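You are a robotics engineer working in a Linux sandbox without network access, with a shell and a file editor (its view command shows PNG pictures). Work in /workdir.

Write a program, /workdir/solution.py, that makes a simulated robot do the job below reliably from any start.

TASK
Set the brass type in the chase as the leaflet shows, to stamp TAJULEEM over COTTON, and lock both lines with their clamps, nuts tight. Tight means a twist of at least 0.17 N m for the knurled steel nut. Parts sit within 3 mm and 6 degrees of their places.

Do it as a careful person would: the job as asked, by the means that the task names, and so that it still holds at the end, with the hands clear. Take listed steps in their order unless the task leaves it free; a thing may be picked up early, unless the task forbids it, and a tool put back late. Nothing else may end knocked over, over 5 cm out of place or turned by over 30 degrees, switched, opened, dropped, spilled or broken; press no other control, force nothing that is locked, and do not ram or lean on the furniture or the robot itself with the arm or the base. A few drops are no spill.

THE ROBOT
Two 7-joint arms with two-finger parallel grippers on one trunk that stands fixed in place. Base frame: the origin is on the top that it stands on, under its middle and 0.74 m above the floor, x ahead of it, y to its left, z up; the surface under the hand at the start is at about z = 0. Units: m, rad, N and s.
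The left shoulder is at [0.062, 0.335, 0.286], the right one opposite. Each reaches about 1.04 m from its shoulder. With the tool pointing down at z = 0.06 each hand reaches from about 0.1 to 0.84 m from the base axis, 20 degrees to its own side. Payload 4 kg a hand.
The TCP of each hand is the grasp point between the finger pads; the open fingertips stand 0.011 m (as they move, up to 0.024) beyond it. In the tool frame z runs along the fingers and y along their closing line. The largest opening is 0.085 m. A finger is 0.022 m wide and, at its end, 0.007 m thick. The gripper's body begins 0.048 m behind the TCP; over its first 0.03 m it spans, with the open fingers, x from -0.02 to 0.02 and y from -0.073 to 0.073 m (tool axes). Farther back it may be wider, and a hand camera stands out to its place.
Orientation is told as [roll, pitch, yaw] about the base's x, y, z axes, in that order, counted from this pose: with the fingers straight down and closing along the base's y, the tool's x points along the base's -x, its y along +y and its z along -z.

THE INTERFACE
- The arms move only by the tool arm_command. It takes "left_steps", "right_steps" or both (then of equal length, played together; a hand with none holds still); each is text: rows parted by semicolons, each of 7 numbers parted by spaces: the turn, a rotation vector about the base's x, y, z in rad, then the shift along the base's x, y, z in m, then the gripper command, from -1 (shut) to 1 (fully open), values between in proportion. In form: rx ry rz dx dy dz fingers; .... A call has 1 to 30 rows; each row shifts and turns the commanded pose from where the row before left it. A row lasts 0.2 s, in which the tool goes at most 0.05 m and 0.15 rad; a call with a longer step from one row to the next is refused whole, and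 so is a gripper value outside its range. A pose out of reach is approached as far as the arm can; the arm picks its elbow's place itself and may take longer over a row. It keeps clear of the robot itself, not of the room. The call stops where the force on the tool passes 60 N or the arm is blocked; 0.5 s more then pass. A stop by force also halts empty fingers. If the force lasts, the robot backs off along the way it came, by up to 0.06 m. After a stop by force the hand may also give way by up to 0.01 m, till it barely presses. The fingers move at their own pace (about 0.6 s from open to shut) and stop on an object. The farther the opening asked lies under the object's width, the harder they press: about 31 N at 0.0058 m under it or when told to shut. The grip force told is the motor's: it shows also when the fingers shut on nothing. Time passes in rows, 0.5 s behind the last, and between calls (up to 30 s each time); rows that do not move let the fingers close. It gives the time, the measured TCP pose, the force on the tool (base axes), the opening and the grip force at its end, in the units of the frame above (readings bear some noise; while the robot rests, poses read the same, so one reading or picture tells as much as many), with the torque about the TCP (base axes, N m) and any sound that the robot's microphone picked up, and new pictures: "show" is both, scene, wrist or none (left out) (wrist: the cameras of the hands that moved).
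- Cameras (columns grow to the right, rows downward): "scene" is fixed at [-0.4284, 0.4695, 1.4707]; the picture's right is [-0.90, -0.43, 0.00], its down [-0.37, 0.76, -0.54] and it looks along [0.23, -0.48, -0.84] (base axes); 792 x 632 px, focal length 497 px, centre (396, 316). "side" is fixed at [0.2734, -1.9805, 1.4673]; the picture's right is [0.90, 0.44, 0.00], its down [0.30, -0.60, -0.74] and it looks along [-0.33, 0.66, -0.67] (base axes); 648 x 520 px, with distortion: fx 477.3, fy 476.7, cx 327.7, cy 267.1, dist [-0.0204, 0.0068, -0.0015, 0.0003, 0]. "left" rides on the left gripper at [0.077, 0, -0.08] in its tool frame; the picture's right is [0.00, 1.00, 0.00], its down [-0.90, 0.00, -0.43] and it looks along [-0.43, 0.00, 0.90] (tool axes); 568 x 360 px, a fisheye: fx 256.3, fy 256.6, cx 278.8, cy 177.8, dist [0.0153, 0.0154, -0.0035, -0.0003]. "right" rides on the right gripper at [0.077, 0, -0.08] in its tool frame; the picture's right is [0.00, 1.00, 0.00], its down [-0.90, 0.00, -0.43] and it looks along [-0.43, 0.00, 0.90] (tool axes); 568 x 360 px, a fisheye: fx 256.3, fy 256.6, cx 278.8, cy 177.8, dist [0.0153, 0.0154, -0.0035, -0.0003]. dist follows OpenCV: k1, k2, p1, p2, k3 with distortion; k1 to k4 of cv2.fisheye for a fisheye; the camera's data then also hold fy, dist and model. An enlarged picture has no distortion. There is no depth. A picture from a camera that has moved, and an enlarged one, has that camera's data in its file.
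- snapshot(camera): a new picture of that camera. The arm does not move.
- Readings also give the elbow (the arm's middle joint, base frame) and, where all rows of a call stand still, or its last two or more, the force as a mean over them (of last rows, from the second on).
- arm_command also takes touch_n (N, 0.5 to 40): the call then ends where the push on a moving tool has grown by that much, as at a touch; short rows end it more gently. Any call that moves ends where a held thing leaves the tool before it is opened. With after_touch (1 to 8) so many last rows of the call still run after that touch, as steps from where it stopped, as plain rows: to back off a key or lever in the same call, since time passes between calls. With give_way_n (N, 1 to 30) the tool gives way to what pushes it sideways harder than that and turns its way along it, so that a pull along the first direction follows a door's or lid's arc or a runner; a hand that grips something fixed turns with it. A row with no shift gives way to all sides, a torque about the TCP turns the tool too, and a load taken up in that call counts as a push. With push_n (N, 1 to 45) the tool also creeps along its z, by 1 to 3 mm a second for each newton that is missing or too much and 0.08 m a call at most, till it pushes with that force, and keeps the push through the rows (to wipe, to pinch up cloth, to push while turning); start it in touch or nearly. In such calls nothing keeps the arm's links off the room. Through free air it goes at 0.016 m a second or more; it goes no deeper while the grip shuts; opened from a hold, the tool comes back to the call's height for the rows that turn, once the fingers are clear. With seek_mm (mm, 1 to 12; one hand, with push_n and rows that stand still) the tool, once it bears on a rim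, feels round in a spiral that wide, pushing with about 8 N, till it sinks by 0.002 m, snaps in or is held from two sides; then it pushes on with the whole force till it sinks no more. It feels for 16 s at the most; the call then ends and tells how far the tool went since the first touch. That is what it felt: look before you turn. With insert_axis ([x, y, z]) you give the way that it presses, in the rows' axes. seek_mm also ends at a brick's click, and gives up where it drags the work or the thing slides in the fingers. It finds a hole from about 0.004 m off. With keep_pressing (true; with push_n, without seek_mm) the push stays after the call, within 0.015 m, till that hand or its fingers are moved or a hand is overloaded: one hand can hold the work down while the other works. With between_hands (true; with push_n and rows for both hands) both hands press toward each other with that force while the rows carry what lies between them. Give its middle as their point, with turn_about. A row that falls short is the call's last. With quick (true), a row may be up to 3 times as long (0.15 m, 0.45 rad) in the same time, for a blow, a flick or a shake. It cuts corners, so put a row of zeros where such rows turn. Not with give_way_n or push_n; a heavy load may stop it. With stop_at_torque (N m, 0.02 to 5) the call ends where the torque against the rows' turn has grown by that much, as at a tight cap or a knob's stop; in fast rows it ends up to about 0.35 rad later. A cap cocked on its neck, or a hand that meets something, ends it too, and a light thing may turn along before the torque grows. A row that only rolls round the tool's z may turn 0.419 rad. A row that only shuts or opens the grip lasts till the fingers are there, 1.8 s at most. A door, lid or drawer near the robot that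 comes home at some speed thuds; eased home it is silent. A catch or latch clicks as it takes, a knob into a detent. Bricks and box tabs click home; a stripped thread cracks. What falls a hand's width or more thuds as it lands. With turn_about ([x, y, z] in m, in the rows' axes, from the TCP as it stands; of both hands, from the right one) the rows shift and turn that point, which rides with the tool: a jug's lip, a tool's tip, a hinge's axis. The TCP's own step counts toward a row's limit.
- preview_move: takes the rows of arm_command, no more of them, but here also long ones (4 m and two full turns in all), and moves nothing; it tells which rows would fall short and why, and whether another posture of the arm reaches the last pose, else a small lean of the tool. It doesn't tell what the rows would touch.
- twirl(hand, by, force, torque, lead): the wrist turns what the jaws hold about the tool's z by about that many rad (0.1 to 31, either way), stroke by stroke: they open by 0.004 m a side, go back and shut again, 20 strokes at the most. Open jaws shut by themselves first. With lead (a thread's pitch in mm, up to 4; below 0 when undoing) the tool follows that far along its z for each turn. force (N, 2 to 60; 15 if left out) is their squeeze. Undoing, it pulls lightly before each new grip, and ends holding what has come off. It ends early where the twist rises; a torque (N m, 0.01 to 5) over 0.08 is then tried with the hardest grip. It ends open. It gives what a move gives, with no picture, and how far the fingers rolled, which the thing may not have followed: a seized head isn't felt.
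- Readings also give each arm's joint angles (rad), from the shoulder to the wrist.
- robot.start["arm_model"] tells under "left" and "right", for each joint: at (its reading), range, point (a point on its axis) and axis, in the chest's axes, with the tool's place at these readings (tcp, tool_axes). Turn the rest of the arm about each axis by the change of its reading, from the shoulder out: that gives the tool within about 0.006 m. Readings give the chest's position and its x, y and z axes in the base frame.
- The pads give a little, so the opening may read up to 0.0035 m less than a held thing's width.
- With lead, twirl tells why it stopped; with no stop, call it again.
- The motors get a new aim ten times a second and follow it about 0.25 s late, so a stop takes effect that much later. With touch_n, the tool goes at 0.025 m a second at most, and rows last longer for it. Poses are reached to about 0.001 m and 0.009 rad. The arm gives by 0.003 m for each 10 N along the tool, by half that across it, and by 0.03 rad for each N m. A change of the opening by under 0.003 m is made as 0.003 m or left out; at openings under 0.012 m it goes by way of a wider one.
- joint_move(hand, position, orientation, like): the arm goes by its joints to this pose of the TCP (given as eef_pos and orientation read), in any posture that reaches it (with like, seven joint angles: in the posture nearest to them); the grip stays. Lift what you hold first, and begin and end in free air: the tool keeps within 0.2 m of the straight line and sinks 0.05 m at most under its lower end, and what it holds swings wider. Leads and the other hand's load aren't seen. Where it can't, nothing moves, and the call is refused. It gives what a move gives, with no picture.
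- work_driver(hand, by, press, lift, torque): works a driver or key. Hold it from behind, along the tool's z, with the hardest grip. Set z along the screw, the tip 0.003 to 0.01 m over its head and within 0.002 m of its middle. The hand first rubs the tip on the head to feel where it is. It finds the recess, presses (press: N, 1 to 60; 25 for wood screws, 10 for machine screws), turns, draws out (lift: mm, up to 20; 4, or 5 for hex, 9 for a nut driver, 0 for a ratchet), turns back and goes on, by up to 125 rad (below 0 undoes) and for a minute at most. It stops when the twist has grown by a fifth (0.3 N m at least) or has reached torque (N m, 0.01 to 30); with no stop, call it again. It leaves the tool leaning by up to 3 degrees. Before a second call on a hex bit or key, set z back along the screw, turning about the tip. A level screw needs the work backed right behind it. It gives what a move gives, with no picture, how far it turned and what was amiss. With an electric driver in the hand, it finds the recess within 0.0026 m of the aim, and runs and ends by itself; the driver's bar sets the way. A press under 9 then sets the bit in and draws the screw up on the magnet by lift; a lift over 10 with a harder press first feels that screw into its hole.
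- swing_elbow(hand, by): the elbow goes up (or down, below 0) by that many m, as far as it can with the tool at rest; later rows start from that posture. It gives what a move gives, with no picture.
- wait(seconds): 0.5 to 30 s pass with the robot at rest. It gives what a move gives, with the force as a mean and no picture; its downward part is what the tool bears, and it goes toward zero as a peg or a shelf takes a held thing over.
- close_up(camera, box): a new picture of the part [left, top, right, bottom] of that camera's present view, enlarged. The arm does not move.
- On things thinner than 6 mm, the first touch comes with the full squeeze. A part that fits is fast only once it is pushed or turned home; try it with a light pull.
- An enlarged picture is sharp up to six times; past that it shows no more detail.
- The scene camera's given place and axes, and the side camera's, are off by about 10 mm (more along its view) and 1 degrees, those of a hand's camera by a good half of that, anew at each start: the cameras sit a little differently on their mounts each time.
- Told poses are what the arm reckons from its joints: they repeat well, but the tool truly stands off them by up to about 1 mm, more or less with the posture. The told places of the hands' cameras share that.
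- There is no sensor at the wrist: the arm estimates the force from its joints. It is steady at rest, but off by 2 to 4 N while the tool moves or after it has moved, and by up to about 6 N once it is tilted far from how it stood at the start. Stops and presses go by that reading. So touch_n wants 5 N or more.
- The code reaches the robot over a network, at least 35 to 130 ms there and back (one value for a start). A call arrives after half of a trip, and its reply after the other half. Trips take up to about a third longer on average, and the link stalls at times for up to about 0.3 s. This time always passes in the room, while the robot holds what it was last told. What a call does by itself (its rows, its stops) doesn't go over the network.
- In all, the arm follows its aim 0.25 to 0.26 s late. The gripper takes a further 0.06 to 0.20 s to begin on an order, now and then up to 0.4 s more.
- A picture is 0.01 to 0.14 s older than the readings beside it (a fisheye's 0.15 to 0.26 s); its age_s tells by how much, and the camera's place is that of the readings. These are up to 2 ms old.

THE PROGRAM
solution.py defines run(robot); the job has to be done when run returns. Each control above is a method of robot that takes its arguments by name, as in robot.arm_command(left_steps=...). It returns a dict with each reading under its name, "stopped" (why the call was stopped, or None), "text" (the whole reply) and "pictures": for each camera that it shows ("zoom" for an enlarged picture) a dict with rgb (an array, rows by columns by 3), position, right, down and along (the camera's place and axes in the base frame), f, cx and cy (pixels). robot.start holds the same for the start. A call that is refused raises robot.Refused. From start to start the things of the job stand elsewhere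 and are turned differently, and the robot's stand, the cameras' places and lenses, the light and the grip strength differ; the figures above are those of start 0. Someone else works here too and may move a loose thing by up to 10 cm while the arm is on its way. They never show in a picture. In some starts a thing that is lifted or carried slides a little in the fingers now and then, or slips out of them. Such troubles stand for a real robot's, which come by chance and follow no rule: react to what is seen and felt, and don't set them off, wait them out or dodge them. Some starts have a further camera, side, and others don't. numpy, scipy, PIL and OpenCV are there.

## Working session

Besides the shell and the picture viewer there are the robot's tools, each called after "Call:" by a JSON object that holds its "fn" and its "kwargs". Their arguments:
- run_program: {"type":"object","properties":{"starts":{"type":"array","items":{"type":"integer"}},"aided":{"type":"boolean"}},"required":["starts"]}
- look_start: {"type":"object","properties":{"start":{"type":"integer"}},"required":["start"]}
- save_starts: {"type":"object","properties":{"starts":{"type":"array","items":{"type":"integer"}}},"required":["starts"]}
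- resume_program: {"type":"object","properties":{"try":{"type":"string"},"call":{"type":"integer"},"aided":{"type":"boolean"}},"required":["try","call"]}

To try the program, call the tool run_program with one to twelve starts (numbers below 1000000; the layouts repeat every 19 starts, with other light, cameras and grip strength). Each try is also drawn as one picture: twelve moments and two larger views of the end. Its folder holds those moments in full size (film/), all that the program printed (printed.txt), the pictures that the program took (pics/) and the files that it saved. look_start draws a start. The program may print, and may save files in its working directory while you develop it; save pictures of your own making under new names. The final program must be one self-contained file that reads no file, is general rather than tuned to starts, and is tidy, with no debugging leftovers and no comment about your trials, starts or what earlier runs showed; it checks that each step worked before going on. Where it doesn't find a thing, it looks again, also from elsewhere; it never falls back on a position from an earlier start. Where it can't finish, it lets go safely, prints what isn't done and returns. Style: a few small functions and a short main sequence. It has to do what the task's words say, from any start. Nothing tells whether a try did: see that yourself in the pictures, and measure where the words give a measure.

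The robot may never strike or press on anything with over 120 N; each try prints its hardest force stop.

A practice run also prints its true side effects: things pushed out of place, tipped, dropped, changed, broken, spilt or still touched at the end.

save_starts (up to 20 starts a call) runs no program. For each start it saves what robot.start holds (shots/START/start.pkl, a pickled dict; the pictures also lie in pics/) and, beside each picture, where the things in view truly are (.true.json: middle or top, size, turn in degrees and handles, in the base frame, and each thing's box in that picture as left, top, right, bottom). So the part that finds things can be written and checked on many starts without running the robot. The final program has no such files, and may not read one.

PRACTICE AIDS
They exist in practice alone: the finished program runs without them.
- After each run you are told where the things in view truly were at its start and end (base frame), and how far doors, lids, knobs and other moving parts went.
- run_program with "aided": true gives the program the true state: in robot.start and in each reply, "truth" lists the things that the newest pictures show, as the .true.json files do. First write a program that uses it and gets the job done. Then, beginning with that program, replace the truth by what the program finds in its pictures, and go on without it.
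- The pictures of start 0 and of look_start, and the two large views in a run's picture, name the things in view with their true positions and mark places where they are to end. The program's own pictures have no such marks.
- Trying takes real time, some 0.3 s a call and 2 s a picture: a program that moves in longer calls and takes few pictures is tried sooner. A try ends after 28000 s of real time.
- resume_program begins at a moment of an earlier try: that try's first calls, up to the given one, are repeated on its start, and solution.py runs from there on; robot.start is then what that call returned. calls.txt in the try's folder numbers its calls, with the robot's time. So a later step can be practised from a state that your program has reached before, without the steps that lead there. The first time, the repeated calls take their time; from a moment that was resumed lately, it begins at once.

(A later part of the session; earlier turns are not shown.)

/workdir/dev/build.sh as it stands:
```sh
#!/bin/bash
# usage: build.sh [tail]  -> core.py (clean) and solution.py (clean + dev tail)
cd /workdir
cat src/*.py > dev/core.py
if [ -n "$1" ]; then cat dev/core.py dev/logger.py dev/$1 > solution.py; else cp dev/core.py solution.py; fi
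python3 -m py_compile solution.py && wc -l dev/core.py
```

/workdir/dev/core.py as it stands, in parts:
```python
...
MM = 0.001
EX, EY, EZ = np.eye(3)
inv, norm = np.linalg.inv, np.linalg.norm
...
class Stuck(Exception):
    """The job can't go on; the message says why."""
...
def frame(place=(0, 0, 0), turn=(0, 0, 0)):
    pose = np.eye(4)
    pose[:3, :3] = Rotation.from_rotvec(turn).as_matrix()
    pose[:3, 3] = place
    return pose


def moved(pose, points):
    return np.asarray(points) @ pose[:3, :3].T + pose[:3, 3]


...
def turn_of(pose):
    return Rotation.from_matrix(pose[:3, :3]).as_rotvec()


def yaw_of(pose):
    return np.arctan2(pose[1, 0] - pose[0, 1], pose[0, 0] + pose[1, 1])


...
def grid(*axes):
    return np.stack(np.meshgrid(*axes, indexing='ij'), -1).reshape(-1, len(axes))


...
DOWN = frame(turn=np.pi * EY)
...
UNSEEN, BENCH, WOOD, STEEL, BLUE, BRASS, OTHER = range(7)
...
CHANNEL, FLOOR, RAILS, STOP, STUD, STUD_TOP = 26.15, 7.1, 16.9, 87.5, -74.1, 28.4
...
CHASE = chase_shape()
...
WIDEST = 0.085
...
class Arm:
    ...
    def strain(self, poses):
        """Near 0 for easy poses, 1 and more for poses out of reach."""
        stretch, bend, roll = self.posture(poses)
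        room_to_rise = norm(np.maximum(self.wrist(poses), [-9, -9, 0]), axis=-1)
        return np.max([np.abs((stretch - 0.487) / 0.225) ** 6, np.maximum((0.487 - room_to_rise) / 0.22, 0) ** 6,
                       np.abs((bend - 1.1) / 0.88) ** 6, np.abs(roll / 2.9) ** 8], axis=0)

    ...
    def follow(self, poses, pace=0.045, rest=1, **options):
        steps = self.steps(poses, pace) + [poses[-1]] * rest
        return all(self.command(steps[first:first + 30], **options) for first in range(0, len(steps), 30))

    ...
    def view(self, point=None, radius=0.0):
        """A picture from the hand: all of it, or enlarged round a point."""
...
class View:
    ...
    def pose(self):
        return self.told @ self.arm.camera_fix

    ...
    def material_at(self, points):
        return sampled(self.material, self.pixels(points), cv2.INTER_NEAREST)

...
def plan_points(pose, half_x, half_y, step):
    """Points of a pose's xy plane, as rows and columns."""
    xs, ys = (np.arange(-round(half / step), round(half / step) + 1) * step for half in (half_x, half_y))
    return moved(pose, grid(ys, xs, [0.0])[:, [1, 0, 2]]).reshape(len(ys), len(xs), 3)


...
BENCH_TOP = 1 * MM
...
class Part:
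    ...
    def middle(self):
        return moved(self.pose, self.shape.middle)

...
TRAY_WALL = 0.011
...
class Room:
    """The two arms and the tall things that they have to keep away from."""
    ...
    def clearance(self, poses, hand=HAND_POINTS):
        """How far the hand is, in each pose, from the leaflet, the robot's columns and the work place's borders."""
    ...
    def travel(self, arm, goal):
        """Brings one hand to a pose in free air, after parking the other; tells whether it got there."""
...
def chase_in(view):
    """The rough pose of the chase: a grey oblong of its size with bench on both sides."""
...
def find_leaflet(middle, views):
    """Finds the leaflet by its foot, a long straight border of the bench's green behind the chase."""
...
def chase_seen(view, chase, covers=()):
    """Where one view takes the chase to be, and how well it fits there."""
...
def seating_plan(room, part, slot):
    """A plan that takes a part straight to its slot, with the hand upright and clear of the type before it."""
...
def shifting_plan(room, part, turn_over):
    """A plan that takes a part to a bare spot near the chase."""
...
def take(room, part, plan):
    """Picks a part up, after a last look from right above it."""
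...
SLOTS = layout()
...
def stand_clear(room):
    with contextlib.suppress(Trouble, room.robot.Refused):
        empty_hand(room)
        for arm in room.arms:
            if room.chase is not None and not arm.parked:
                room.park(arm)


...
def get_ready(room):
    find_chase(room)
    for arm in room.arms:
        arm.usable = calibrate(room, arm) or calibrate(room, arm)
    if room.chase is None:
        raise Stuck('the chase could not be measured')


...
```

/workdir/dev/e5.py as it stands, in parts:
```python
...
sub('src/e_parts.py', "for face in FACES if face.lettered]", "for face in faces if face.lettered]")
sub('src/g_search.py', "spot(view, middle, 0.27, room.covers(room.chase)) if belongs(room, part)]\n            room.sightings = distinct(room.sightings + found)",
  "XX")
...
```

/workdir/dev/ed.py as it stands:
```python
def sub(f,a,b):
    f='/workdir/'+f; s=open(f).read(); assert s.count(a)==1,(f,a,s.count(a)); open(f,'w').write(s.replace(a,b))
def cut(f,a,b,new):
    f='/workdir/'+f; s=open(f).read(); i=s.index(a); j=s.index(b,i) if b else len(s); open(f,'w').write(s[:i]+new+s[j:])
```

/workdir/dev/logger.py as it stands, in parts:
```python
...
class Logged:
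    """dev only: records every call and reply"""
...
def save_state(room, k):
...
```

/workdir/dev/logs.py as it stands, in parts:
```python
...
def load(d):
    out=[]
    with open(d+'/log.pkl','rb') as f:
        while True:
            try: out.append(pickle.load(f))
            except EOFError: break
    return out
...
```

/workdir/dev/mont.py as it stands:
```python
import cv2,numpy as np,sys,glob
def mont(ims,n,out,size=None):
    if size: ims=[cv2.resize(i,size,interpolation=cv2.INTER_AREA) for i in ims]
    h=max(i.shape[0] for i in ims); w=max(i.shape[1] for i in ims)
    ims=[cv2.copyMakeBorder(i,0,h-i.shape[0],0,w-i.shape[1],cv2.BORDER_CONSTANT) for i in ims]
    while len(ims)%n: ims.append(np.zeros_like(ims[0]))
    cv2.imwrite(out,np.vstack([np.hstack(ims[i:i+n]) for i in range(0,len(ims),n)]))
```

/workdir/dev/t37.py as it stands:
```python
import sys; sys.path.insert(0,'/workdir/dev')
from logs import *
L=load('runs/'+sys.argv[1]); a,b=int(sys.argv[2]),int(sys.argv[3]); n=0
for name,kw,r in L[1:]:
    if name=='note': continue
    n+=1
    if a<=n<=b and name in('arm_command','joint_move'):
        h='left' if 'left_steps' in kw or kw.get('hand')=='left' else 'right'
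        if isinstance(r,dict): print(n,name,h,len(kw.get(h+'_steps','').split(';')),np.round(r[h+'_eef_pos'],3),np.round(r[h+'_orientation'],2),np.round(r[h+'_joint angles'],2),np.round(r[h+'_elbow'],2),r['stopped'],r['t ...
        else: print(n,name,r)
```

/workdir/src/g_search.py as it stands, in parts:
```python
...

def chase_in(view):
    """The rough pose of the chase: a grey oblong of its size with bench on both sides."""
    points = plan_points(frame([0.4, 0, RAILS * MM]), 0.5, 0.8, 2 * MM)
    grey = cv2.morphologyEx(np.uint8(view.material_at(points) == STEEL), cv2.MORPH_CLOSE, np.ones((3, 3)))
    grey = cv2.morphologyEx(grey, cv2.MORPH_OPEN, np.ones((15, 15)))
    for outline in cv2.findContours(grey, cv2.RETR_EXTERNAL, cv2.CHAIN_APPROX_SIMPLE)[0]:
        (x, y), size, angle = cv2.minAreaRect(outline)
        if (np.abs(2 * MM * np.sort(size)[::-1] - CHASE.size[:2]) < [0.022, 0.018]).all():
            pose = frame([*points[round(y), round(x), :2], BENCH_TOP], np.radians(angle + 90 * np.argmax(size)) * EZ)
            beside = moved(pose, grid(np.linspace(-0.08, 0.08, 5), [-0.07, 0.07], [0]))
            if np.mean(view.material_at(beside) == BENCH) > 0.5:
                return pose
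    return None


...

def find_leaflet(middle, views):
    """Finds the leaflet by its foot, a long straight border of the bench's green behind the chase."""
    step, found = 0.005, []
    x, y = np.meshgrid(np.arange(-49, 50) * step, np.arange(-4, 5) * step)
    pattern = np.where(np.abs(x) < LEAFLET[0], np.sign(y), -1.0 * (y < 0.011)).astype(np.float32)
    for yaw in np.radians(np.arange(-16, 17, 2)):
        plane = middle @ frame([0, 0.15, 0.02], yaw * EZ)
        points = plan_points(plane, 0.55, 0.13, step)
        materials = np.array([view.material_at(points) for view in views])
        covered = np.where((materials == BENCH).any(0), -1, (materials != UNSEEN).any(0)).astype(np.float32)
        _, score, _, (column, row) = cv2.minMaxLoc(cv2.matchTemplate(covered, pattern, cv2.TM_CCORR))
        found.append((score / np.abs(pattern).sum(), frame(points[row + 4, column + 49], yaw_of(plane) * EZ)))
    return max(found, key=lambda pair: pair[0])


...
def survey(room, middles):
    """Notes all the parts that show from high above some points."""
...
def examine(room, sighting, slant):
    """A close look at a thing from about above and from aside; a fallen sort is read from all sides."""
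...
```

```bash
cd /workdir; cat > dev/t39.py <<'EOF'
import sys,pickle,types; sys.path.insert(0,'/workdir/dev')
from logs import *
for s in sys.argv[1:]:
    st=pickle.load(open(f'shots/{s}/start.pkl','rb')); room=Room(types.SimpleNamespace(start=st))
    views=[View(a,st['pictures'][a.name]) for a in room.arms]
    print(s,[ (a.shoulder.round(2).tolist(),a.pose[:3,3].round(2).tolist()) for a in room.arms])
    for v in views:
        p=chase_in(v)
        if p is not None: print('   ',v.arm.name,p[:2,3].round(3),round(np.degrees(yaw_of(p))),[round(find_leaflet(p@frame(turn=t*EZ),views)[0],2) for t in (0,np.pi)], round(chase_seen(v,p)[1],2))
EOF
python3 dev/t39.py $(ls shots | sort -n); python3 - <<'EOF'
import json,glob
for s in (14,15):
    for f in glob.glob(f'/workdir/shots/{s}/pics/*scene.true.json'):
        d=json.load(open(f)); d=d if isinstance(d,list) else d.get('things',d)
        print(s,[(t['name'].replace('brass ','').replace(' letter',''),t.get('middle',t.get('top'))) for t in d])
EOF
```

```text
0 [([0.06, 0.33, 0.29], [0.44, 0.45, 0.32]), ([0.06, -0.33, 0.29], [0.38, 0.01, 0.27])]
    left [0.358 0.072] 90 [np.float32(0.57), np.float32(0.99)] 0.25
    right [0.356 0.07 ] 90 [np.float32(0.56), np.float32(0.99)] 0.29
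1 [([0.06, 0.33, 0.29], [0.37, 0.08, 0.34]), ([0.06, -0.33, 0.29], [0.46, -0.34, 0.28])]
    left [0.364 0.   ] 180 [np.float32(0.45), np.float32(0.99)] 0.32
2 [([0.06, 0.33, 0.29], [0.43, 0.45, 0.3]), ([0.06, -0.33, 0.29], [0.38, 0.03, 0.31])]
    left [0.352 0.072] 90 [np.float32(0.59), np.float32(1.0)] 0.31
    right [0.356 0.084] 90 [np.float32(0.59), np.float32(1.0)] 0.31
3 [([0.06, 0.33, 0.29], [0.54, 0.04, 0.31]), ([0.06, -0.33, 0.29], [0.35, -0.29, 0.34])]
    right [ 0.358 -0.122] 90 [np.float32(0.5), np.float32(0.99)] 0.19
4 [([0.06, 0.34, 0.29], [0.47, 0.44, 0.33]), ([0.06, -0.33, 0.29], [0.38, 0.01, 0.31])]
    left [0.344 0.076] 90 [np.float32(0.66), np.float32(0.99)] 0.3
    right [0.356 0.084] 90 [np.float32(0.66), np.float32(0.98)] 0.28
5 [([0.06, 0.34, 0.29], [0.49, 0.44, 0.32]), ([0.06, -0.33, 0.29], [0.38, 0.01, 0.28])]
    left [0.358 0.088] 90 [np.float32(0.53), np.float32(0.97)] 0.21
    right [0.356 0.092] 90 [np.float32(0.52), np.float32(0.98)] 0.38
6 [([0.06, 0.33, 0.29], [0.39, 0.44, 0.29]), ([0.06, -0.33, 0.29], [0.37, 0.07, 0.35])]
    left [0.352 0.076] 90 [np.float32(0.53), np.float32(0.99)] 0.36
    right [0.356 0.078] 90 [np.float32(0.54), np.float32(0.99)] 0.24
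7 [([0.06, 0.34, 0.29], [0.41, 0.48, 0.3]), ([0.06, -0.33, 0.29], [0.37, 0.04, 0.32])]
    left [0.36  0.376] 90 [np.float32(0.56), np.float32(0.95)] 0.31
    right [0.358 0.362] 90 [np.float32(0.56), np.float32(0.96)] 0.18
8 [([0.06, 0.34, 0.29], [0.43, 0.17, 0.28]), ([0.06, -0.34, 0.29], [0.53, -0.24, 0.25])]
    left [ 0.352 -0.126] 90 [np.float32(0.37), np.float32(0.99)] 0.39
9 [([0.06, 0.34, 0.29], [0.43, 0.54, 0.3]), ([0.06, -0.33, 0.29], [0.37, 0.05, 0.34])]
    left [0.352 0.076] 90 [np.float32(0.61), np.float32(0.98)] 0.37
    right [0.352 0.088] 90 [np.float32(0.61), np.float32(0.99)] 0.21
10 [([0.06, 0.33, 0.29], [0.45, 0.6, 0.27]), ([0.06, -0.33, 0.29], [0.37, 0.04, 0.34])]
    right [0.352 0.084] 90 [np.float32(0.55), np.float32(0.98)] 0.27
11 [([0.06, 0.34, 0.29], [0.43, 0.16, 0.27]), ([0.06, -0.34, 0.29], [0.5, -0.21, 0.29])]
    left [ 0.348 -0.12 ] 90 [np.float32(0.39), np.float32(0.98)] 0.51
12 [([0.06, 0.34, 0.29], [0.46, 0.61, 0.25]), ([0.06, -0.33, 0.29], [0.37, 0.03, 0.27])]
    left [0.362 0.182] 90 [np.float32(0.52), np.float32(0.98)] 0.29
    right [0.356 0.18 ] 90 [np.float32(0.52), np.float32(0.99)] 0.34
13 [([0.06, 0.34, 0.29], [0.4, 0.46, 0.34]), ([0.06, -0.33, 0.29], [0.37, 0.05, 0.26])]
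    left [0.348 0.18 ] 90 [np.float32(0.41), np.float32(0.99)] 0.24
    right [0.352 0.18 ] 90 [np.float32(0.41), np.float32(0.98)] 0.21
14 [([0.06, 0.34, 0.29], [0.54, 0.08, 0.35]), ([0.06, -0.33, 0.29], [0.5, -0.33, 0.24])]
    left [0.838 0.308] 37 [np.float32(0.59), np.float32(0.81)] 0.03
    right [ 0.368 -0.004] 180 [np.float32(0.27), np.float32(0.45)] 0.2
15 [([0.06, 0.34, 0.29], [0.45, 0.11, 0.26]), ([0.06, -0.33, 0.29], [0.48, -0.41, 0.32])]
    left [0.37 0.01] 0 [np.float32(0.82), np.float32(0.27)] 0.32
    right [ 0.358 -0.006] 0 [np.float32(0.82), np.float32(0.26)] 0.17
33 [([0.06, 0.33, 0.29], [0.46, 0.04, 0.27]), ([0.06, -0.33, 0.29], [0.5, -0.34, 0.27])]
    left [ 0.866 -0.27 ] 134 [np.float32(0.26), np.float32(0.38)] 0.06
    right [ 0.37  -0.002] 180 [np.float32(0.43), np.float32(0.66)] 0.22
34 [([0.06, 0.33, 0.29], [0.46, 0.05, 0.27]), ([0.06, -0.33, 0.29], [0.36, -0.28, 0.35])]
    right [ 0.356 -0.004] 180 [np.float32(0.32), np.float32(0.93)] 0.19
52 [([0.06, 0.33, 0.29], [0.54, 0.05, 0.3]), ([0.06, -0.33, 0.29], [0.5, -0.34, 0.24])]
53 [([0.06, 0.34, 0.29], [0.54, 0.04, 0.34]), ([0.06, -0.33, 0.29], [0.45, -0.31, 0.33])]
    right [ 0.372 -0.002] 180 [np.float32(0.3), np.float32(0.91)] 0.2
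14 [('t', None), ('a', None), ('j', None), ('u', None), ('l', None), ('e', None), ('e', None), ('m', None), ('blue wedge clamp', None), ('blank spacer', None), ('c', None), ('o', None), ('t', None), ('t', None), ('o', None), ('n', None)]
15 [('t', None), ('a', None), ('j', None), ('u', None), ('l', None), ('e', None), ('e', None), ('m', None), ('blue wedge clamp', None), ('blank spacer', None), ('c', None), ('o', None), ('t', None), ('t', None), ('o', None), ('n', None)]
```

```bash
cd /workdir/dev; cat > /tmp/e3.py <<'EOF'
import sys; sys.path.insert(0,'/workdir/dev')
from ed import *
cut('src/g_search.py','def chase_in(view):','def find_leaflet','''def chases_in(view):
    """Rough poses of the chase: a grey oblong of its size and edges, with bench on both sides and a tray at an end."""
    points = plan_points(frame([0.35, 0, RAILS * MM]), 0.45, 0.8, 2 * MM)
    grey = cv2.morphologyEx(np.uint8(view.material_at(points) == STEEL), cv2.MORPH_CLOSE, np.ones((3, 3)))
    grey = cv2.morphologyEx(grey, cv2.MORPH_OPEN, np.ones((15, 15)))
    for outline in cv2.findContours(grey, cv2.RETR_EXTERNAL, cv2.CHAIN_APPROX_SIMPLE)[0]:
        (x, y), size, angle = cv2.minAreaRect(outline)
        if (np.abs(2 * MM * np.sort(size)[::-1] - CHASE.size[:2]) < [0.022, 0.018]).all():
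            pose = frame([*points[round(y), round(x), :2], BENCH_TOP], np.radians(angle + 90 * np.argmax(size)) * EZ)
            beside = view.material_at(moved(pose, grid(np.linspace(-0.08, 0.08, 5), [-0.07, 0.07], [0])))
            ends = view.material_at(moved(pose, grid([-0.2, -0.17, 0.17, 0.2], [-0.03, 0, 0.03], [TRAY_WALL])))
            print('candidate', pose[:2, 3].round(3), np.mean(beside == BENCH), np.mean(ends == WOOD).round(2), round(chase_seen(view, pose)[1], 2))  # DEV
            if np.mean(beside == BENCH) > 0.5 and np.mean(ends == WOOD) > 0.2 and chase_seen(view, pose)[1] > 0.1:
                yield pose


def find_chase(room):
    """Looks for the chase and the leaflet behind it, turning the raised hands until both show in full."""
    views, poses = [], []
    for roll in (None, 0, 1.6, -1.6, 2.8, -2.8):
        for arm in room.arms:
            if roll is not None:
                lift = np.clip(0.4 - arm.pose[2, 3], 0, 0.1) * EZ
                arm.follow([frame(s * lift) @ arm.pose @ frame(turn=s * (roll - arm.roll) * EZ) for s in (0.5, 1)])
            views.append(arm.view())
            poses += [pose @ frame(turn=turn * EZ) for pose in chases_in(views[-1]) for turn in (0, np.pi)]
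        score, room.leaflet, room.middle = max(((*find_leaflet(pose, views), pose) for pose in poses),
                                               key=lambda found: found[0], default=(0, None, None))
        print('leaflet', roll, round(score, 2), score and (inv(room.middle) @ room.leaflet)[:2, 3].round(3))  # DEV
        if score > 0.92:
            return
    if score < 0.7:
        raise Stuck('the chase was not found')


''')
EOF
python3 /tmp/e3.py; cat > clamptest.py <<'EOF'


def run(robot):
    room = Room(Logged(robot)); get_ready(room)
    print('ready', room.robot.n, room.chase[:3, 3].round(3)); save_state(room, 0)
    if abs(room.chase[1, 3] - 0.17) < 0.03:
        room.filled = []
        survey(room, [np.array([0.2, 0.35, 0])])
        sighting = max((s for s in room.sightings if s.name == 'clamp'), key=lambda s: s.middle[1])
        part = examine(room, sighting, 0)
        plan = seating_plan(room, part, SLOTS[17])
        print(part.middle.round(3), plan and (plan.arm.name, plan.cost, (part.pose @ plan.grip).round(3), room.clearance((part.pose @ plan.grip)[None])), room.robot.n)
        try: take(room, part, plan or shifting_plan(room, part, False))
        except Trouble as t: print(t, room.robot.n)
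    stand_clear(room); print(' ' * 3000)
EOF
./build.sh clamptest.py; cd ..; sed -i 's/p=chase_in(v)/p=next(chases_in(v),None)/' dev/t39.py; python3 dev/t39.py $(ls shots | sort -n) | grep -E "^(candidate|[0-9])" | cut -c1-60 | sed -E 's/^([0-9]+) .*/\n\1/' | tr '\n' ' ' | sed -E 's/  ([0-9]+ )/\n\1/g; s/candidate//g'
```

```text
1745 dev/core.py
 0  [0.358 0.072] 1.0 1.0 0.25  [0.356 0.07 ] 1.0 0.92 0.29
1  [0.364 0.   ] 1.0 0.75 0.32  [0.36  0.016] 0.5 0.5 0.23
2  [0.352 0.072] 1.0 1.0 0.31  [0.356 0.084] 1.0 1.0 0.31
3  [ 0.358 -0.122] 0.9 1.0 0.19
4  [0.344 0.076] 1.0 1.0 0.3  [0.356 0.084] 1.0 1.0 0.28
5  [0.358 0.088] 0.9 1.0 0.21  [0.356 0.092] 1.0 1.0 0.38
6  [0.352 0.076] 1.0 1.0 0.36  [0.356 0.078] 1.0 0.92 0.24
7  [0.36  0.376] 1.0 1.0 0.31  [0.358 0.362] 1.0 1.0 0.18
8  [ 0.352 -0.126] 1.0 1.0 0.39  [ 0.574 -0.752] 0.5 0.0 0.15
9  [0.352 0.076] 1.0 0.42 0.37  [0.352 0.088] 1.0 1.0 0.21
10  [0.352 0.084] 1.0 1.0 0.27
11  [ 0.348 -0.12 ] 1.0 1.0 0.51  [ 0.568 -0.748] 0.5 0.0 0.14
12  [0.362 0.182] 0.9 0.5 0.29  [0.356 0.18 ] 1.0 1.0 0.34
13  [0.348 0.18 ] 1.0 1.0 0.24  [0.352 0.18 ] 1.0 0.92 0.21
14  [ 0.368 -0.004] 0.7 0.5 0.2
15  [0.37 0.01] 1.0 0.5 0.32  [ 0.358 -0.006] 1.0 0.5 0.17
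33  [ 0.37  -0.002] 0.8 0.5 0.22
34  [ 0.356 -0.004] 1.0 1.0 0.19
52  53  [ 0.372 -0.002] 1.0 0.5 0.2 
```

Call:
{"fn": "run_program", "kwargs": {"starts": [13,14,15,33,52]}}

```text
start 13: the program ran to its end; ended at 108 s after 53 calls; force stops 0; side effects: none; picture: runs/043_start13/film.png
truly, at the start (base frame, m): brass t letter middle [0.191, 0.001, 0.012], turned -66.0 degrees; brass a letter middle [0.237, 0.264, 0.012], turned 41.0 degrees; brass j letter middle [0.38, 0.332, 0.02], turned -45.0 degrees; brass u letter middle [0.193, -0.178, 0.012], turned 8.0 degrees; brass l letter middle [0.451, 0.439, 0.012], turned 163.0 degrees; brass e letter middle [0.213, -0.08, 0.012], turned -127.0 degrees; brass e letter middle [0.232, -0.001, 0.012], turned 4.0 degrees; brass m letter middle [0.484, 0.545, 0.012], turned 53.0 degrees; blue wedge clamp middle [0.19, 0.23, 0.01], turned 84.0 degrees; blank spacer middle [0.254, 0.207, 0.01], turned -149.0 degrees; brass c letter middle [0.187, 0.462, 0.012], turned 156.0 degrees; brass o letter middle [0.338, -0.187, 0.009], turned 6.0 degrees; brass t letter middle [0.275, 0.58, 0.012], turned 15.0 degrees; brass t letter middle [0.1, 0.009, 0.012], turned 135.0 degrees; brass o letter middle [0.438, 0.294, 0.012], turned 19.0 degrees; brass n letter middle [0.16, 0.094, 0.012], turned -166.0 degrees
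truly, at the end (base frame, m): brass t letter middle [0.191, 0.001, 0.012], turned -66.0 degrees; brass a letter middle [0.237, 0.264, 0.012], turned 41.0 degrees; brass j letter middle [0.38, 0.332, 0.02], turned -45.0 degrees; brass u letter middle [0.193, -0.178, 0.012], turned 8.0 degrees; brass l letter middle [0.451, 0.439, 0.012], turned 163.0 degrees; brass e letter middle [0.213, -0.08, 0.012], turned -127.0 degrees; brass e letter middle [0.232, -0.001, 0.012], turned 4.0 degrees; brass m letter middle [0.484, 0.545, 0.012], turned 53.0 degrees; blue wedge clamp middle [0.19, 0.23, 0.01], turned 84.0 degrees; blank spacer middle [0.254, 0.207, 0.01], turned -149.0 degrees; brass c letter middle [0.187, 0.462, 0.012], turned 156.0 degrees; brass o letter middle [0.338, -0.187, 0.009], turned 6.0 degrees; brass t letter middle [0.275, 0.58, 0.012], turned 15.0 degrees; brass t letter middle [0.1, 0.009, 0.012], turned 135.0 degrees; brass o letter middle [0.438, 0.294, 0.012], turned 19.0 degrees; brass n letter middle [0.16, 0.094, 0.012], turned -166.0 degrees

start 14: the program ran to its end; ended at 67 s after 33 calls; force stops 0; side effects: none; picture: runs/043_start14/film.png
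truly, at the start (base frame, m): brass t letter middle [0.461, 0.099, 0.012], turned 22.0 degrees; brass a letter middle [0.374, 0.091, 0.012], turned 48.0 degrees; brass j letter middle [0.008, 0.133, 0.012], turned -144.0 degrees; brass u letter middle [0.266, -0.133, 0.012], turned 5.0 degrees; brass l letter middle [0.063, 0.034, 0.021], turned -159.0 degrees; brass e letter middle [0.526, -0.13, 0.012], turned -18.0 degrees; brass e letter middle [0.634, 0.014, 0.02], turned 80.0 degrees; brass m letter middle [0.277, 0.103, 0.012], turned 10.0 degrees; blue wedge clamp middle [0.279, -0.266, 0.01], turned 152.0 degrees; blank spacer middle [0.228, 0.093, 0.01], turned -140.0 degrees; brass c letter middle [0.115, -0.142, 0.012], turned -112.0 degrees; brass o letter middle [0.52, 0.106, 0.012], turned -76.0 degrees; brass t letter middle [0.043, -0.209, 0.012], turned 151.0 degrees; brass t letter middle [0.635, -0.251, 0.012], turned -27.0 degrees; brass o letter middle [0.217, -0.107, 0.012], turned -63.0 degrees; brass n letter middle [0.655, -0.101, 0.011], turned -167.0 degrees
truly, at the end (base frame, m): brass t letter middle [0.461, 0.099, 0.012], turned 22.0 degrees; brass a letter middle [0.374, 0.091, 0.012], turned 48.0 degrees; brass j letter middle [0.008, 0.133, 0.012], turned -144.0 degrees; brass u letter middle [0.266, -0.133, 0.012], turned 5.0 degrees; brass l letter middle [0.063, 0.034, 0.021], turned -159.0 degrees; brass e letter middle [0.526, -0.13, 0.012], turned -18.0 degrees; brass e letter middle [0.634, 0.014, 0.02], turned 80.0 degrees; brass m letter middle [0.277, 0.103, 0.012], turned 10.0 degrees; blue wedge clamp middle [0.279, -0.266, 0.01], turned 152.0 degrees; blank spacer middle [0.228, 0.093, 0.01], turned -140.0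 degrees; brass c letter middle [0.115, -0.142, 0.012], turned -112.0 degrees; brass o letter middle [0.52, 0.106, 0.012], turned -76.0 degrees; brass t letter middle [0.043, -0.209, 0.012], turned 151.0 degrees; brass t letter middle [0.635, -0.251, 0.012], turned -27.0 degrees; brass o letter middle [0.217, -0.107, 0.012], turned -63.0 degrees; brass n letter middle [0.655, -0.101, 0.011], turned -167.0 degrees

start 15: the program ran to its end; ended at 69 s after 33 calls; force stops 0; side effects: none; picture: runs/043_start15/film.png
truly, at the start (base frame, m): brass t letter middle [0.745, -0.163, 0.012], turned 25.0 degrees; brass a letter middle [0.446, -0.256, 0.012], turned -84.0 degrees; brass j letter middle [0.173, -0.072, 0.023], turned 178.0 degrees; brass u letter middle [0.633, -0.147, 0.012], turned 26.0 degrees; brass l letter middle [0.331, -0.199, 0.012], turned 0.0 degrees; brass e letter middle [0.653, -0.106, 0.012], turned -17.0 degrees; brass e letter middle [0.723, 0.149, 0.012], turned -64.0 degrees; brass m letter middle [0.289, 0.102, 0.012], turned 74.0 degrees; blue wedge clamp middle [0.19, -0.139, 0.01], turned -71.0 degrees; blank spacer middle [0.248, -0.164, 0.01], turned 132.0 degrees; brass c letter middle [0.112, -0.069, 0.022], turned 155.0 degrees; brass o letter middle [0.467, -0.076, 0.012], turned -10.0 degrees; brass t letter middle [0.38, -0.106, 0.012], turned 24.0 degrees; brass t letter middle [0.407, -0.161, 0.012], turned -13.0 degrees; brass o letter middle [0.547, -0.097, 0.012], turned 60.0 degrees; brass n letter middle [0.46, 0.113, 0.012], turned -60.0 degrees
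truly, at the end (base frame, m): brass t letter middle [0.745, -0.163, 0.012], turned 25.0 degrees; brass a letter middle [0.446, -0.256, 0.012], turned -84.0 degrees; brass j letter middle [0.173, -0.072, 0.023], turned 178.0 degrees; brass u letter middle [0.633, -0.147, 0.012], turned 26.0 degrees; brass l letter middle [0.331, -0.199, 0.012], turned 0.0 degrees; brass e letter middle [0.653, -0.106, 0.012], turned -17.0 degrees; brass e letter middle [0.723, 0.149, 0.012], turned -64.0 degrees; brass m letter middle [0.289, 0.102, 0.012], turned 74.0 degrees; blue wedge clamp middle [0.19, -0.139, 0.01], turned -71.0 degrees; blank spacer middle [0.248, -0.164, 0.01], turned 132.0 degrees; brass c letter middle [0.112, -0.069, 0.022], turned 155.0 degrees; brass o letter middle [0.467, -0.076, 0.012], turned -10.0 degrees; brass t letter middle [0.38, -0.106, 0.012], turned 24.0 degrees; brass t letter middle [0.407, -0.161, 0.012], turned -13.0 degrees; brass o letter middle [0.547, -0.097, 0.012], turned 60.0 degrees; brass n letter middle [0.46, 0.113, 0.012], turned -60.0 degrees

start 33: the program ran to its end; ended at 70 s after 33 calls; force stops 0; side effects: none; picture: runs/043_start33/film.png
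truly, at the start (base frame, m): brass t letter middle [0.461, 0.099, 0.012], turned 22.0 degrees; brass a letter middle [0.374, 0.091, 0.012], turned 48.0 degrees; brass j letter middle [0.008, 0.133, 0.012], turned -144.0 degrees; brass u letter middle [0.266, -0.133, 0.012], turned 5.0 degrees; brass l letter middle [0.063, 0.034, 0.021], turned -159.0 degrees; brass e letter middle [0.526, -0.13, 0.012], turned -18.0 degrees; brass e letter middle [0.634, 0.014, 0.02], turned 80.0 degrees; brass m letter middle [0.277, 0.103, 0.012], turned 10.0 degrees; blue wedge clamp middle [0.279, -0.266, 0.01], turned 152.0 degrees; blank spacer middle [0.228, 0.093, 0.01], turned -140.0 degrees; brass c letter middle [0.115, -0.142, 0.012], turned -112.0 degrees; brass o letter middle [0.52, 0.106, 0.012], turned -76.0 degrees; brass t letter middle [0.043, -0.209, 0.012], turned 151.0 degrees; brass t letter middle [0.635, -0.251, 0.012], turned -27.0 degrees; brass o letter middle [0.217, -0.107, 0.012], turned -63.0 degrees; brass n letter middle [0.655, -0.101, 0.011], turned -167.0 degrees
truly, at the end (base frame, m): brass t letter middle [0.461, 0.099, 0.012], turned 22.0 degrees; brass a letter middle [0.374, 0.091, 0.012], turned 48.0 degrees; brass j letter middle [0.008, 0.133, 0.012], turned -144.0 degrees; brass u letter middle [0.266, -0.133, 0.012], turned 5.0 degrees; brass l letter middle [0.063, 0.034, 0.021], turned -159.0 degrees; brass e letter middle [0.526, -0.13, 0.012], turned -18.0 degrees; brass e letter middle [0.634, 0.014, 0.02], turned 80.0 degrees; brass m letter middle [0.277, 0.103, 0.012], turned 10.0 degrees; blue wedge clamp middle [0.279, -0.266, 0.01], turned 152.0 degrees; blank spacer middle [0.228, 0.093, 0.01], turned -140.0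 degrees; brass c letter middle [0.115, -0.142, 0.012], turned -112.0 degrees; brass o letter middle [0.52, 0.106, 0.012], turned -76.0 degrees; brass t letter middle [0.043, -0.209, 0.012], turned 151.0 degrees; brass t letter middle [0.635, -0.251, 0.012], turned -27.0 degrees; brass o letter middle [0.217, -0.107, 0.012], turned -63.0 degrees; brass n letter middle [0.655, -0.101, 0.011], turned -167.0 degrees

start 52: the program ran to its end; ended at 67 s after 32 calls; force stops 0; side effects: none; picture: runs/043_start52/film.png
truly, at the start (base frame, m): brass t letter middle [0.461, 0.099, 0.012], turned 22.0 degrees; brass a letter middle [0.374, 0.091, 0.012], turned 48.0 degrees; brass j letter middle [0.008, 0.133, 0.012], turned -144.0 degrees; brass u letter middle [0.266, -0.133, 0.012], turned 5.0 degrees; brass l letter middle [0.063, 0.034, 0.021], turned -159.0 degrees; brass e letter middle [0.526, -0.13, 0.012], turned -18.0 degrees; brass e letter middle [0.634, 0.014, 0.02], turned 80.0 degrees; brass m letter middle [0.277, 0.103, 0.012], turned 10.0 degrees; blue wedge clamp middle [0.279, -0.266, 0.01], turned 152.0 degrees; blank spacer middle [0.228, 0.093, 0.01], turned -140.0 degrees; brass c letter middle [0.115, -0.142, 0.012], turned -112.0 degrees; brass o letter middle [0.52, 0.106, 0.012], turned -76.0 degrees; brass t letter middle [0.043, -0.209, 0.012], turned 151.0 degrees; brass t letter middle [0.635, -0.251, 0.012], turned -27.0 degrees; brass o letter middle [0.217, -0.107, 0.012], turned -63.0 degrees; brass n letter middle [0.655, -0.101, 0.011], turned -167.0 degrees
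truly, at the end (base frame, m): brass t letter middle [0.461, 0.099, 0.012], turned 22.0 degrees; brass a letter middle [0.374, 0.091, 0.012], turned 48.0 degrees; brass j letter middle [0.008, 0.133, 0.012], turned -144.0 degrees; brass u letter middle [0.266, -0.133, 0.012], turned 5.0 degrees; brass l letter middle [0.063, 0.034, 0.021], turned -159.0 degrees; brass e letter middle [0.526, -0.13, 0.012], turned -18.0 degrees; brass e letter middle [0.634, 0.014, 0.02], turned 80.0 degrees; brass m letter middle [0.277, 0.103, 0.012], turned 10.0 degrees; blue wedge clamp middle [0.279, -0.266, 0.01], turned 152.0 degrees; blank spacer middle [0.228, 0.093, 0.01], turned -140.0 degrees; brass c letter middle [0.115, -0.142, 0.012], turned -112.0 degrees; brass o letter middle [0.52, 0.106, 0.012], turned -76.0 degrees; brass t letter middle [0.043, -0.209, 0.012], turned 151.0 degrees; brass t letter middle [0.635, -0.251, 0.012], turned -27.0 degrees; brass o letter middle [0.217, -0.107, 0.012], turned -63.0 degrees; brass n letter middle [0.655, -0.101, 0.011], turned -167.0 degrees
```

```bash
cd /workdir; for d in runs/042_*; do echo "## $d"; grep -v -E "^ *$" $d/printed.txt | cut -c1-170; done
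```

```text
## runs/042_*grep: runs/042_*/printed.txt: No such file or directory
```

```bash
cd /workdir; ls runs | tail -14; for d in runs/043_*; do echo "## $d"; grep -v -E "^ *$" $d/printed.txt | cut -c1-170; done; python3 dev/t37.py 043_start13 36 53 | cut -c1-300
```

```text
040_start64
040_start65
040_start66
041_start10
041_start11
041_start12
041_start13
041_start14
041_start15
043_start13
043_start14
043_start15
043_start33
043_start52
## runs/043_start13
candidate [0.348 0.18 ] 1.0 1.0 0.26
candidate [0.352 0.18 ] 1.0 0.92 0.22
leaflet None 0.99 [0.07 0.12]
left calibration [0.573 0.563] [-2.9 -1.7  2.5] [ 0.37 -0.13  0.98]
right calibration [0.529 0.523] [ 0.8 -3.1  7. ] [0.2  0.22 0.5 ]
ready 28 [0.355 0.18  0.001]
[0.152 0.327 0.011] None 40
take right 1.8 seen 0.7 [-1.3 -0.2  0.2]
the fingers met something beside the clamp 50
## runs/043_start14
candidate [ 0.368 -0.004] 0.9 0.5 0.21
leaflet None 0.45 [0.234 0.13 ]
candidate [0.376 0.008] 1.0 0.92 0.15
candidate [0.37  0.014] 1.0 0.75 0.3
candidate [-0.036  0.03 ] 0.8 0.25 0.06
leaflet 0 0.98 [-0.019  0.158]
left calibration [0.529 0.522] [-5.4 -5.6  4.1] [-0.09  0.36  0.14]
right calibration [0.555 0.545] [-3.8 -5.4 -0.8] [ 0.31 -0.23 -0.49]
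ready 31 [0.369 0.005 0.001]
## runs/043_start15
candidate [0.37 0.01] 1.0 0.5 0.33
candidate [ 0.358 -0.006] 1.0 0.5 0.16
leaflet None 0.82 [0.164 0.167]
candidate [ 0.37  -0.004] 1.0 0.92 0.27
leaflet 0 0.97 [0.094 0.16 ]
left calibration [0.497 0.489] [ 6.8 -0.9 -6.8] [0.52 0.03 0.1 ]
right calibration [0.571 0.563] [-0.  -5.7 -1.7] [ 0.16 -0.4  -0.52]
ready 31 [0.369 0.006 0.001]
## runs/043_start33
candidate [0.384 0.002] 1.0 0.5 0.38
candidate [ 0.37  -0.002] 0.8 0.5 0.22
leaflet None 0.67 [-0.014  0.158]
candidate [0.368 0.014] 1.0 1.0 0.1
candidate [0.364 0.016] 0.9 0.5 0.21
candidate [-0.044  0.032] 0.8 0.17 0.09
leaflet 0 1.0 [0.001 0.155]
left calibration [0.517 0.508] [-0.5  5.4  3.1] [-0.07 -0.47 -0.21]
right calibration [0.606 0.599] [-0.9  1.3 -2.7] [ 0.19 -0.61  0.1 ]
ready 31 [0.368 0.005 0.001]
## runs/043_start52
leaflet None 0 0
candidate [0.366 0.016] 1.0 1.0 0.21
leaflet 0 0.96 [0.002 0.16 ]
left calibration [0.517 0.509] [-4.3  4.4  4.8] [-0.88 -0.14 -0.19]
right calibration [0.595 0.589] [-1.4  3.6  2.5] [-0.17 -0.04  0.29]
ready 30 [0.37  0.004 0.001]
38 arm_command right 10 [0.221 0.28  0.087] [-0.    0.   -1.58] [ 1.1   1.03 -0.52  1.02  0.47  1.2  -0.  ] [ 0.23 -0.01  0.51] None t: 83.6
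41 arm_command right 7 [0.211 0.27  0.291] [-0.08  0.29 -1.06] [ 0.85  0.81 -0.86  0.96  0.35  1.38  0.6 ] [ 0.26 -0.11  0.58] None t: 87.5
43 arm_command right 6 [0.287 0.112 0.301] [ 0.   -0.   -1.05] [ 0.66  0.58 -0.8   1.26  0.41  1.47  0.68] [ 0.24 -0.2   0.64] None t: 89.5
46 arm_command right 21 [0.16  0.325 0.058] [-0.   -0.18  2.86] [ 1.26  1.08 -0.2   0.91 -0.    1.14 -1.64] [0.18 0.02 0.49] None t: 97.0
47 arm_command right 3 [0.159 0.325 0.059] [ 0.   -0.17  2.85] [ 1.27  1.08 -0.19  0.9  -0.    1.16 -1.64] [0.18 0.02 0.48] None t: 98.2
49 arm_command right 1 [0.159 0.325 0.058] [ 0.   -0.17  2.85] [ 1.27  1.09 -0.19  0.9  -0.    1.16 -1.64] [0.18 0.02 0.48] None t: 99.2
50 arm_command right 3 [0.159 0.325 0.058] [ 0.   -0.17  2.85] [ 1.27  1.09 -0.19  0.9  -0.    1.16 -1.64] [0.18 0.02 0.48] None t: 100.0
51 arm_command right 3 [0.164 0.323 0.101] [ 0.   -0.17  2.85] [ 1.25  1.03 -0.22  0.87  0.02  1.24 -1.66] [0.18 0.01 0.5 ] None t: 101.2
52 arm_command right 22 [ 0.583 -0.333  0.661] [-0.    0.8  -3.14] [ 0.3   0.08  0.39  0.92 -0.08  1.35  0.05] [ 0.1  -0.33  0.71] None t: 106.2
53 joint_move right 1 [ 0.585 -0.333  0.66 ] [ 0.    0.8  -3.14] [ 0.05  0.09  0.08  0.91 -0.03  1.34  0.02] [ 0.1  -0.33  0.71] None t: 108.1
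```

```bash
cd /workdir; python3 - <<'EOF'
import sys; sys.path.insert(0,'dev')
from logs import *
L=[x for x in load('runs/043_start13')[1:] if x[0]!='note']
for n in (46,47,49,50):
    name,kw,r=L[n-1]; print(n,{k:(v[-160:] if isinstance(v,str) else v) for k,v in kw.items()}); print('   ',[l for l in r['text'].split('\n') if not l.startswith(('left','chest'))])
EOF
grep -rn "preview_move" dev/*.py | head -5
```

```text
46 {'right_steps': '07 -0.05791 -0.00316 0.00526 -0.02890 0.50118;0.00000 0.00000 -0.00000 0.00000 0.00000 0.00000 0.50118;-0.00000 0.00000 -0.00000 0.00000 0.00000 0.00000 0.50118'}
    ['t: 97.0', 'right_eef_pos: [0.1601, 0.3247, 0.0585]', 'right_orientation: [-0.002, -0.178, 2.855]', 'right_contact_force: [0.6, 0.3, 0.5]', 'right_mean force: [0.31, 0.22, -0.2]', 'right_wrist_torque: [-0.07, 0.12, 0.09]', 'right_grip_width: 0.064', 'right_grip_force: 0.1', 'right_joint angles: [1.262, 1.079, -0.195, 0.911, -0.005, 1.145, -1.639]', 'right_elbow: [0.1779, 0.021, 0.4861]', "right joints allow a turn about the tool's z of: [0.698, -1.047]", 'head pan, tilt: [0.37, 1.187]']
47 {'right_steps': '0277 -0.00015 -0.00136 0.00042 0.00002 0.50118;0.00000 -0.00000 0.00000 0.00000 0.00000 0.00000 0.50118;0.00000 -0.00000 0.00000 0.00000 0.00000 0.00000 0.50118'}
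    ['t: 98.2', 'right_eef_pos: [0.1587, 0.3253, 0.0587]', 'right_orientation: [0.005, -0.173, 2.853]', 'right_contact_force: [-0.4, 0.5, -0.4]', 'right_mean force: [-0.33, 0.43, -0.19]', 'right_wrist_torque: [-0.06, 0.05, 0.06]', 'right_grip_width: 0.064', 'right_grip_force: 0.0', 'right_joint angles: [1.269, 1.084, -0.192, 0.895, -0.003, 1.161, -1.644]', 'right_elbow: [0.176, 0.0231, 0.4839]', "right joints allow a turn about the tool's z of: [0.0, -0.349]", 'head pan, tilt: [0.37, 1.187]']
49 {'right_steps': '0.00155 0.00002 0.00019 -0.00341 0.00037 -0.01286 0.50118'}
    ['t: 99.2', 'right_eef_pos: [0.1588, 0.325, 0.0576]', 'right_orientation: [0.005, -0.173, 2.853]', 'right_contact_force: [0.0, -0.1, 0.2]', 'right_wrist_torque: [0.07, 0.16, 0.04]', 'right_grip_width: 0.064', 'right_grip_force: 0.1', 'right_joint angles: [1.269, 1.086, -0.192, 0.897, -0.003, 1.159, -1.644]', 'right_elbow: [0.176, 0.023, 0.4828]', "right hand out of reach, approached as far as the arm can: row 1 (row 1: the arm would meet the robot's body; short by 0.013 m and 0.0 rad)", "right joints allow a turn about the tool's z of: [0.0, -0.349]", 'head pan, tilt: [0.37, 1.187]']
50 {'right_steps': '0007 0.00063 -0.00715 0.00163 -0.03355 0.50118;0.00000 -0.00000 0.00000 0.00000 0.00000 0.00000 0.50118;0.00000 -0.00000 0.00000 0.00000 0.00000 0.00000 0.50118', 'touch_n': 9}
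    ['t: 100.0', 'right_eef_pos: [0.1588, 0.325, 0.0577]', 'right_orientation: [0.005, -0.173, 2.853]', 'right_contact_force: [-0.1, 0.1, 0.3]', 'right_wrist_torque: [0.05, 0.13, 0.05]', 'right_grip_width: 0.064', 'right_grip_force: 0.1', 'right_joint angles: [1.269, 1.086, -0.192, 0.897, -0.003, 1.159, -1.644]', 'right_elbow: [0.176, 0.023, 0.4828]', "right hand out of reach, approached as far as the arm can: row 1 (row 1: the arm would meet the robot's body; short by 0.034 m and 0.0 rad)", "right joints allow a turn about the tool's z of: [0.0, -0.349]", 'head pan, tilt: [0.37, 1.187]']
```

```bash
cd /workdir; cat > dev/guardtest.py <<'EOF'


import re, pickle
def preview(arm, poses, grip):
    rows = [(*turn_of(b @ inv(a)), *(b - a)[:3, 3], 2 * grip / WIDEST - 1) for a, b in zip([arm.aim, *poses], poses)]
    text = ';'.join(' '.join(f'{v:.5f}' for v in row) for row in rows)
    try: return arm.robot.preview_move(**{arm.name + '_steps': text})
    except arm.robot.Refused as e: return {'text': 'REFUSED ' + str(e)}

def run(robot):
    room = Room(robot); find_chase(room)
    left, right = room.arms; out = []
    for arm, column, sides in [(right, left.shoulder, [0, -0.8, -1.57]), (left, left.shoulder, [0, -1.2])]:
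        for side in sides:
            u = np.array([np.cos(side), np.sin(side), 0]); base = column * [1, 1, 0]
            for yaw in np.arange(8) * np.pi / 4:
                hand = frame(base + 0.24 * u + 0.1 * EZ, (side + yaw) * EZ) @ DOWN
                ok = arm.strain(hand[None])[0] < 1 and room.travel(arm, hand)
                if not ok: continue
                for lean, grip in [(0, 0.03), (0, 0.064), (0.3, 0.03), (0.6, 0.03), (0.9, 0.03)]:
                    turn = frame(turn=lean * np.cross(EZ, u)) @ frame(turn=(side + yaw) * EZ) @ DOWN
                    poses = [frame(base + r * u + 0.025 * EZ) @ turn for r in np.arange(0.2, 0.04, -0.006)]
                    reply = preview(arm, poses, grip)
                    if not out: print(reply.keys(), reply['text'])
                    out.append((arm.name, side, yaw, lean, grip, poses, reply['text']))
    pickle.dump(out, open('guard.pkl', 'wb'))
    stand_clear(room); print(' ' * 3000)
EOF
dev/build.sh guardtest.py
```

```text
1745 dev/core.py
```

Call:
{"fn": "run_program", "kwargs": {"starts": [13]}}

```text
start 13: the program ran to its end; ended at 128 s after 185 calls; force stops 0; side effects: none; picture: runs/044_start13/film.png
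truly, at the start (base frame, m): brass t letter middle [0.191, 0.001, 0.012], turned -66.0 degrees; brass a letter middle [0.237, 0.264, 0.012], turned 41.0 degrees; brass j letter middle [0.38, 0.332, 0.02], turned -45.0 degrees; brass u letter middle [0.193, -0.178, 0.012], turned 8.0 degrees; brass l letter middle [0.451, 0.439, 0.012], turned 163.0 degrees; brass e letter middle [0.213, -0.08, 0.012], turned -127.0 degrees; brass e letter middle [0.232, -0.001, 0.012], turned 4.0 degrees; brass m letter middle [0.484, 0.545, 0.012], turned 53.0 degrees; blue wedge clamp middle [0.19, 0.23, 0.01], turned 84.0 degrees; blank spacer middle [0.254, 0.207, 0.01], turned -149.0 degrees; brass c letter middle [0.187, 0.462, 0.012], turned 156.0 degrees; brass o letter middle [0.338, -0.187, 0.009], turned 6.0 degrees; brass t letter middle [0.275, 0.58, 0.012], turned 15.0 degrees; brass t letter middle [0.1, 0.009, 0.012], turned 135.0 degrees; brass o letter middle [0.438, 0.294, 0.012], turned 19.0 degrees; brass n letter middle [0.16, 0.094, 0.012], turned -166.0 degrees
truly, at the end (base frame, m): brass t letter middle [0.191, 0.001, 0.012], turned -66.0 degrees; brass a letter middle [0.237, 0.264, 0.012], turned 41.0 degrees; brass j letter middle [0.38, 0.332, 0.02], turned -45.0 degrees; brass u letter middle [0.193, -0.178, 0.012], turned 8.0 degrees; brass l letter middle [0.451, 0.439, 0.012], turned 163.0 degrees; brass e letter middle [0.213, -0.08, 0.012], turned -127.0 degrees; brass e letter middle [0.232, -0.001, 0.012], turned 4.0 degrees; brass m letter middle [0.484, 0.545, 0.012], turned 53.0 degrees; blue wedge clamp middle [0.19, 0.23, 0.01], turned 84.0 degrees; blank spacer middle [0.254, 0.207, 0.01], turned -149.0 degrees; brass c letter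 middle [0.187, 0.462, 0.012], turned 156.0 degrees; brass o letter middle [0.338, -0.187, 0.009], turned 6.0 degrees; brass t letter middle [0.275, 0.58, 0.012], turned 15.0 degrees; brass t letter middle [0.1, 0.009, 0.012], turned 135.0 degrees; brass o letter middle [0.438, 0.294, 0.012], turned 19.0 degrees; brass n letter middle [0.16, 0.094, 0.012], turned -166.0 degrees
```

```bash
cd /workdir; d=$(ls -d runs/* | tail -1); echo $d; cut -c1-1500 $d/printed.txt | head -20; python3 - $d <<'EOF'
import pickle,sys
o=pickle.load(open(sys.argv[1]+'/guard.pkl','rb')); print(len(o))
for x in o[1:40:13]: print(x[:5],x[6][:700])
EOF
```

```text
runs/044_start13
candidate [0.348 0.18 ] 1.0 1.0 0.27
candidate [0.352 0.18 ] 1.0 0.92 0.22
leaflet None 0.99 [0.07 0.12]
dict_keys(['stopped', 'text', 'right hand would fall short', 'pictures']) right hand would fall short: row 9, 10, 11, 12, 13, 14, 15, 16, 17, 18, 19, 20, 21, 22, 23, 24, 25, 26, 27 (row 9: the arm would meet the robot's body; short by 0.005 m and 0.0 rad; no clear posture reaches the last pose from here)
                                                                                                                                                                                                                                                                                                                                                                                                                                                                                                                                                                                                                                                                                                                                                                                                                                                                                                                                                                                                                                                                                                                                                                                                                                                                                                                                                                        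                                                                                                                                                                                    
145
('right', -0.8, np.float64(0.0), 0, 0.064) right hand would fall short: row 9, 10, 11, 12, 13, 14, 15, 16, 17, 18, 19, 20, 21, 22, 23, 24, 25, 26, 27 (row 9: the arm would meet the robot's body; short by 0.005 m and 0.0 rad; no clear posture reaches the last pose from here)
('right', -0.8, np.float64(1.5707963267948966), 0.9, 0.03) right hand would fall short: row 19, 20, 21, 22, 23, 24, 25, 26, 27 (row 19: the arm would meet the robot's body; short by 0.006 m and 0.0 rad; no clear posture reaches the last pose from here)
('right', -0.8, np.float64(3.9269908169872414), 0.3, 0.03) right hand would fall short: row 19, 20, 21, 22, 23, 24, 25, 26, 27 (row 19: the arm would meet the robot's body; short by 0.003 m and 0.0 rad; no clear posture reaches the last pose from here)
```

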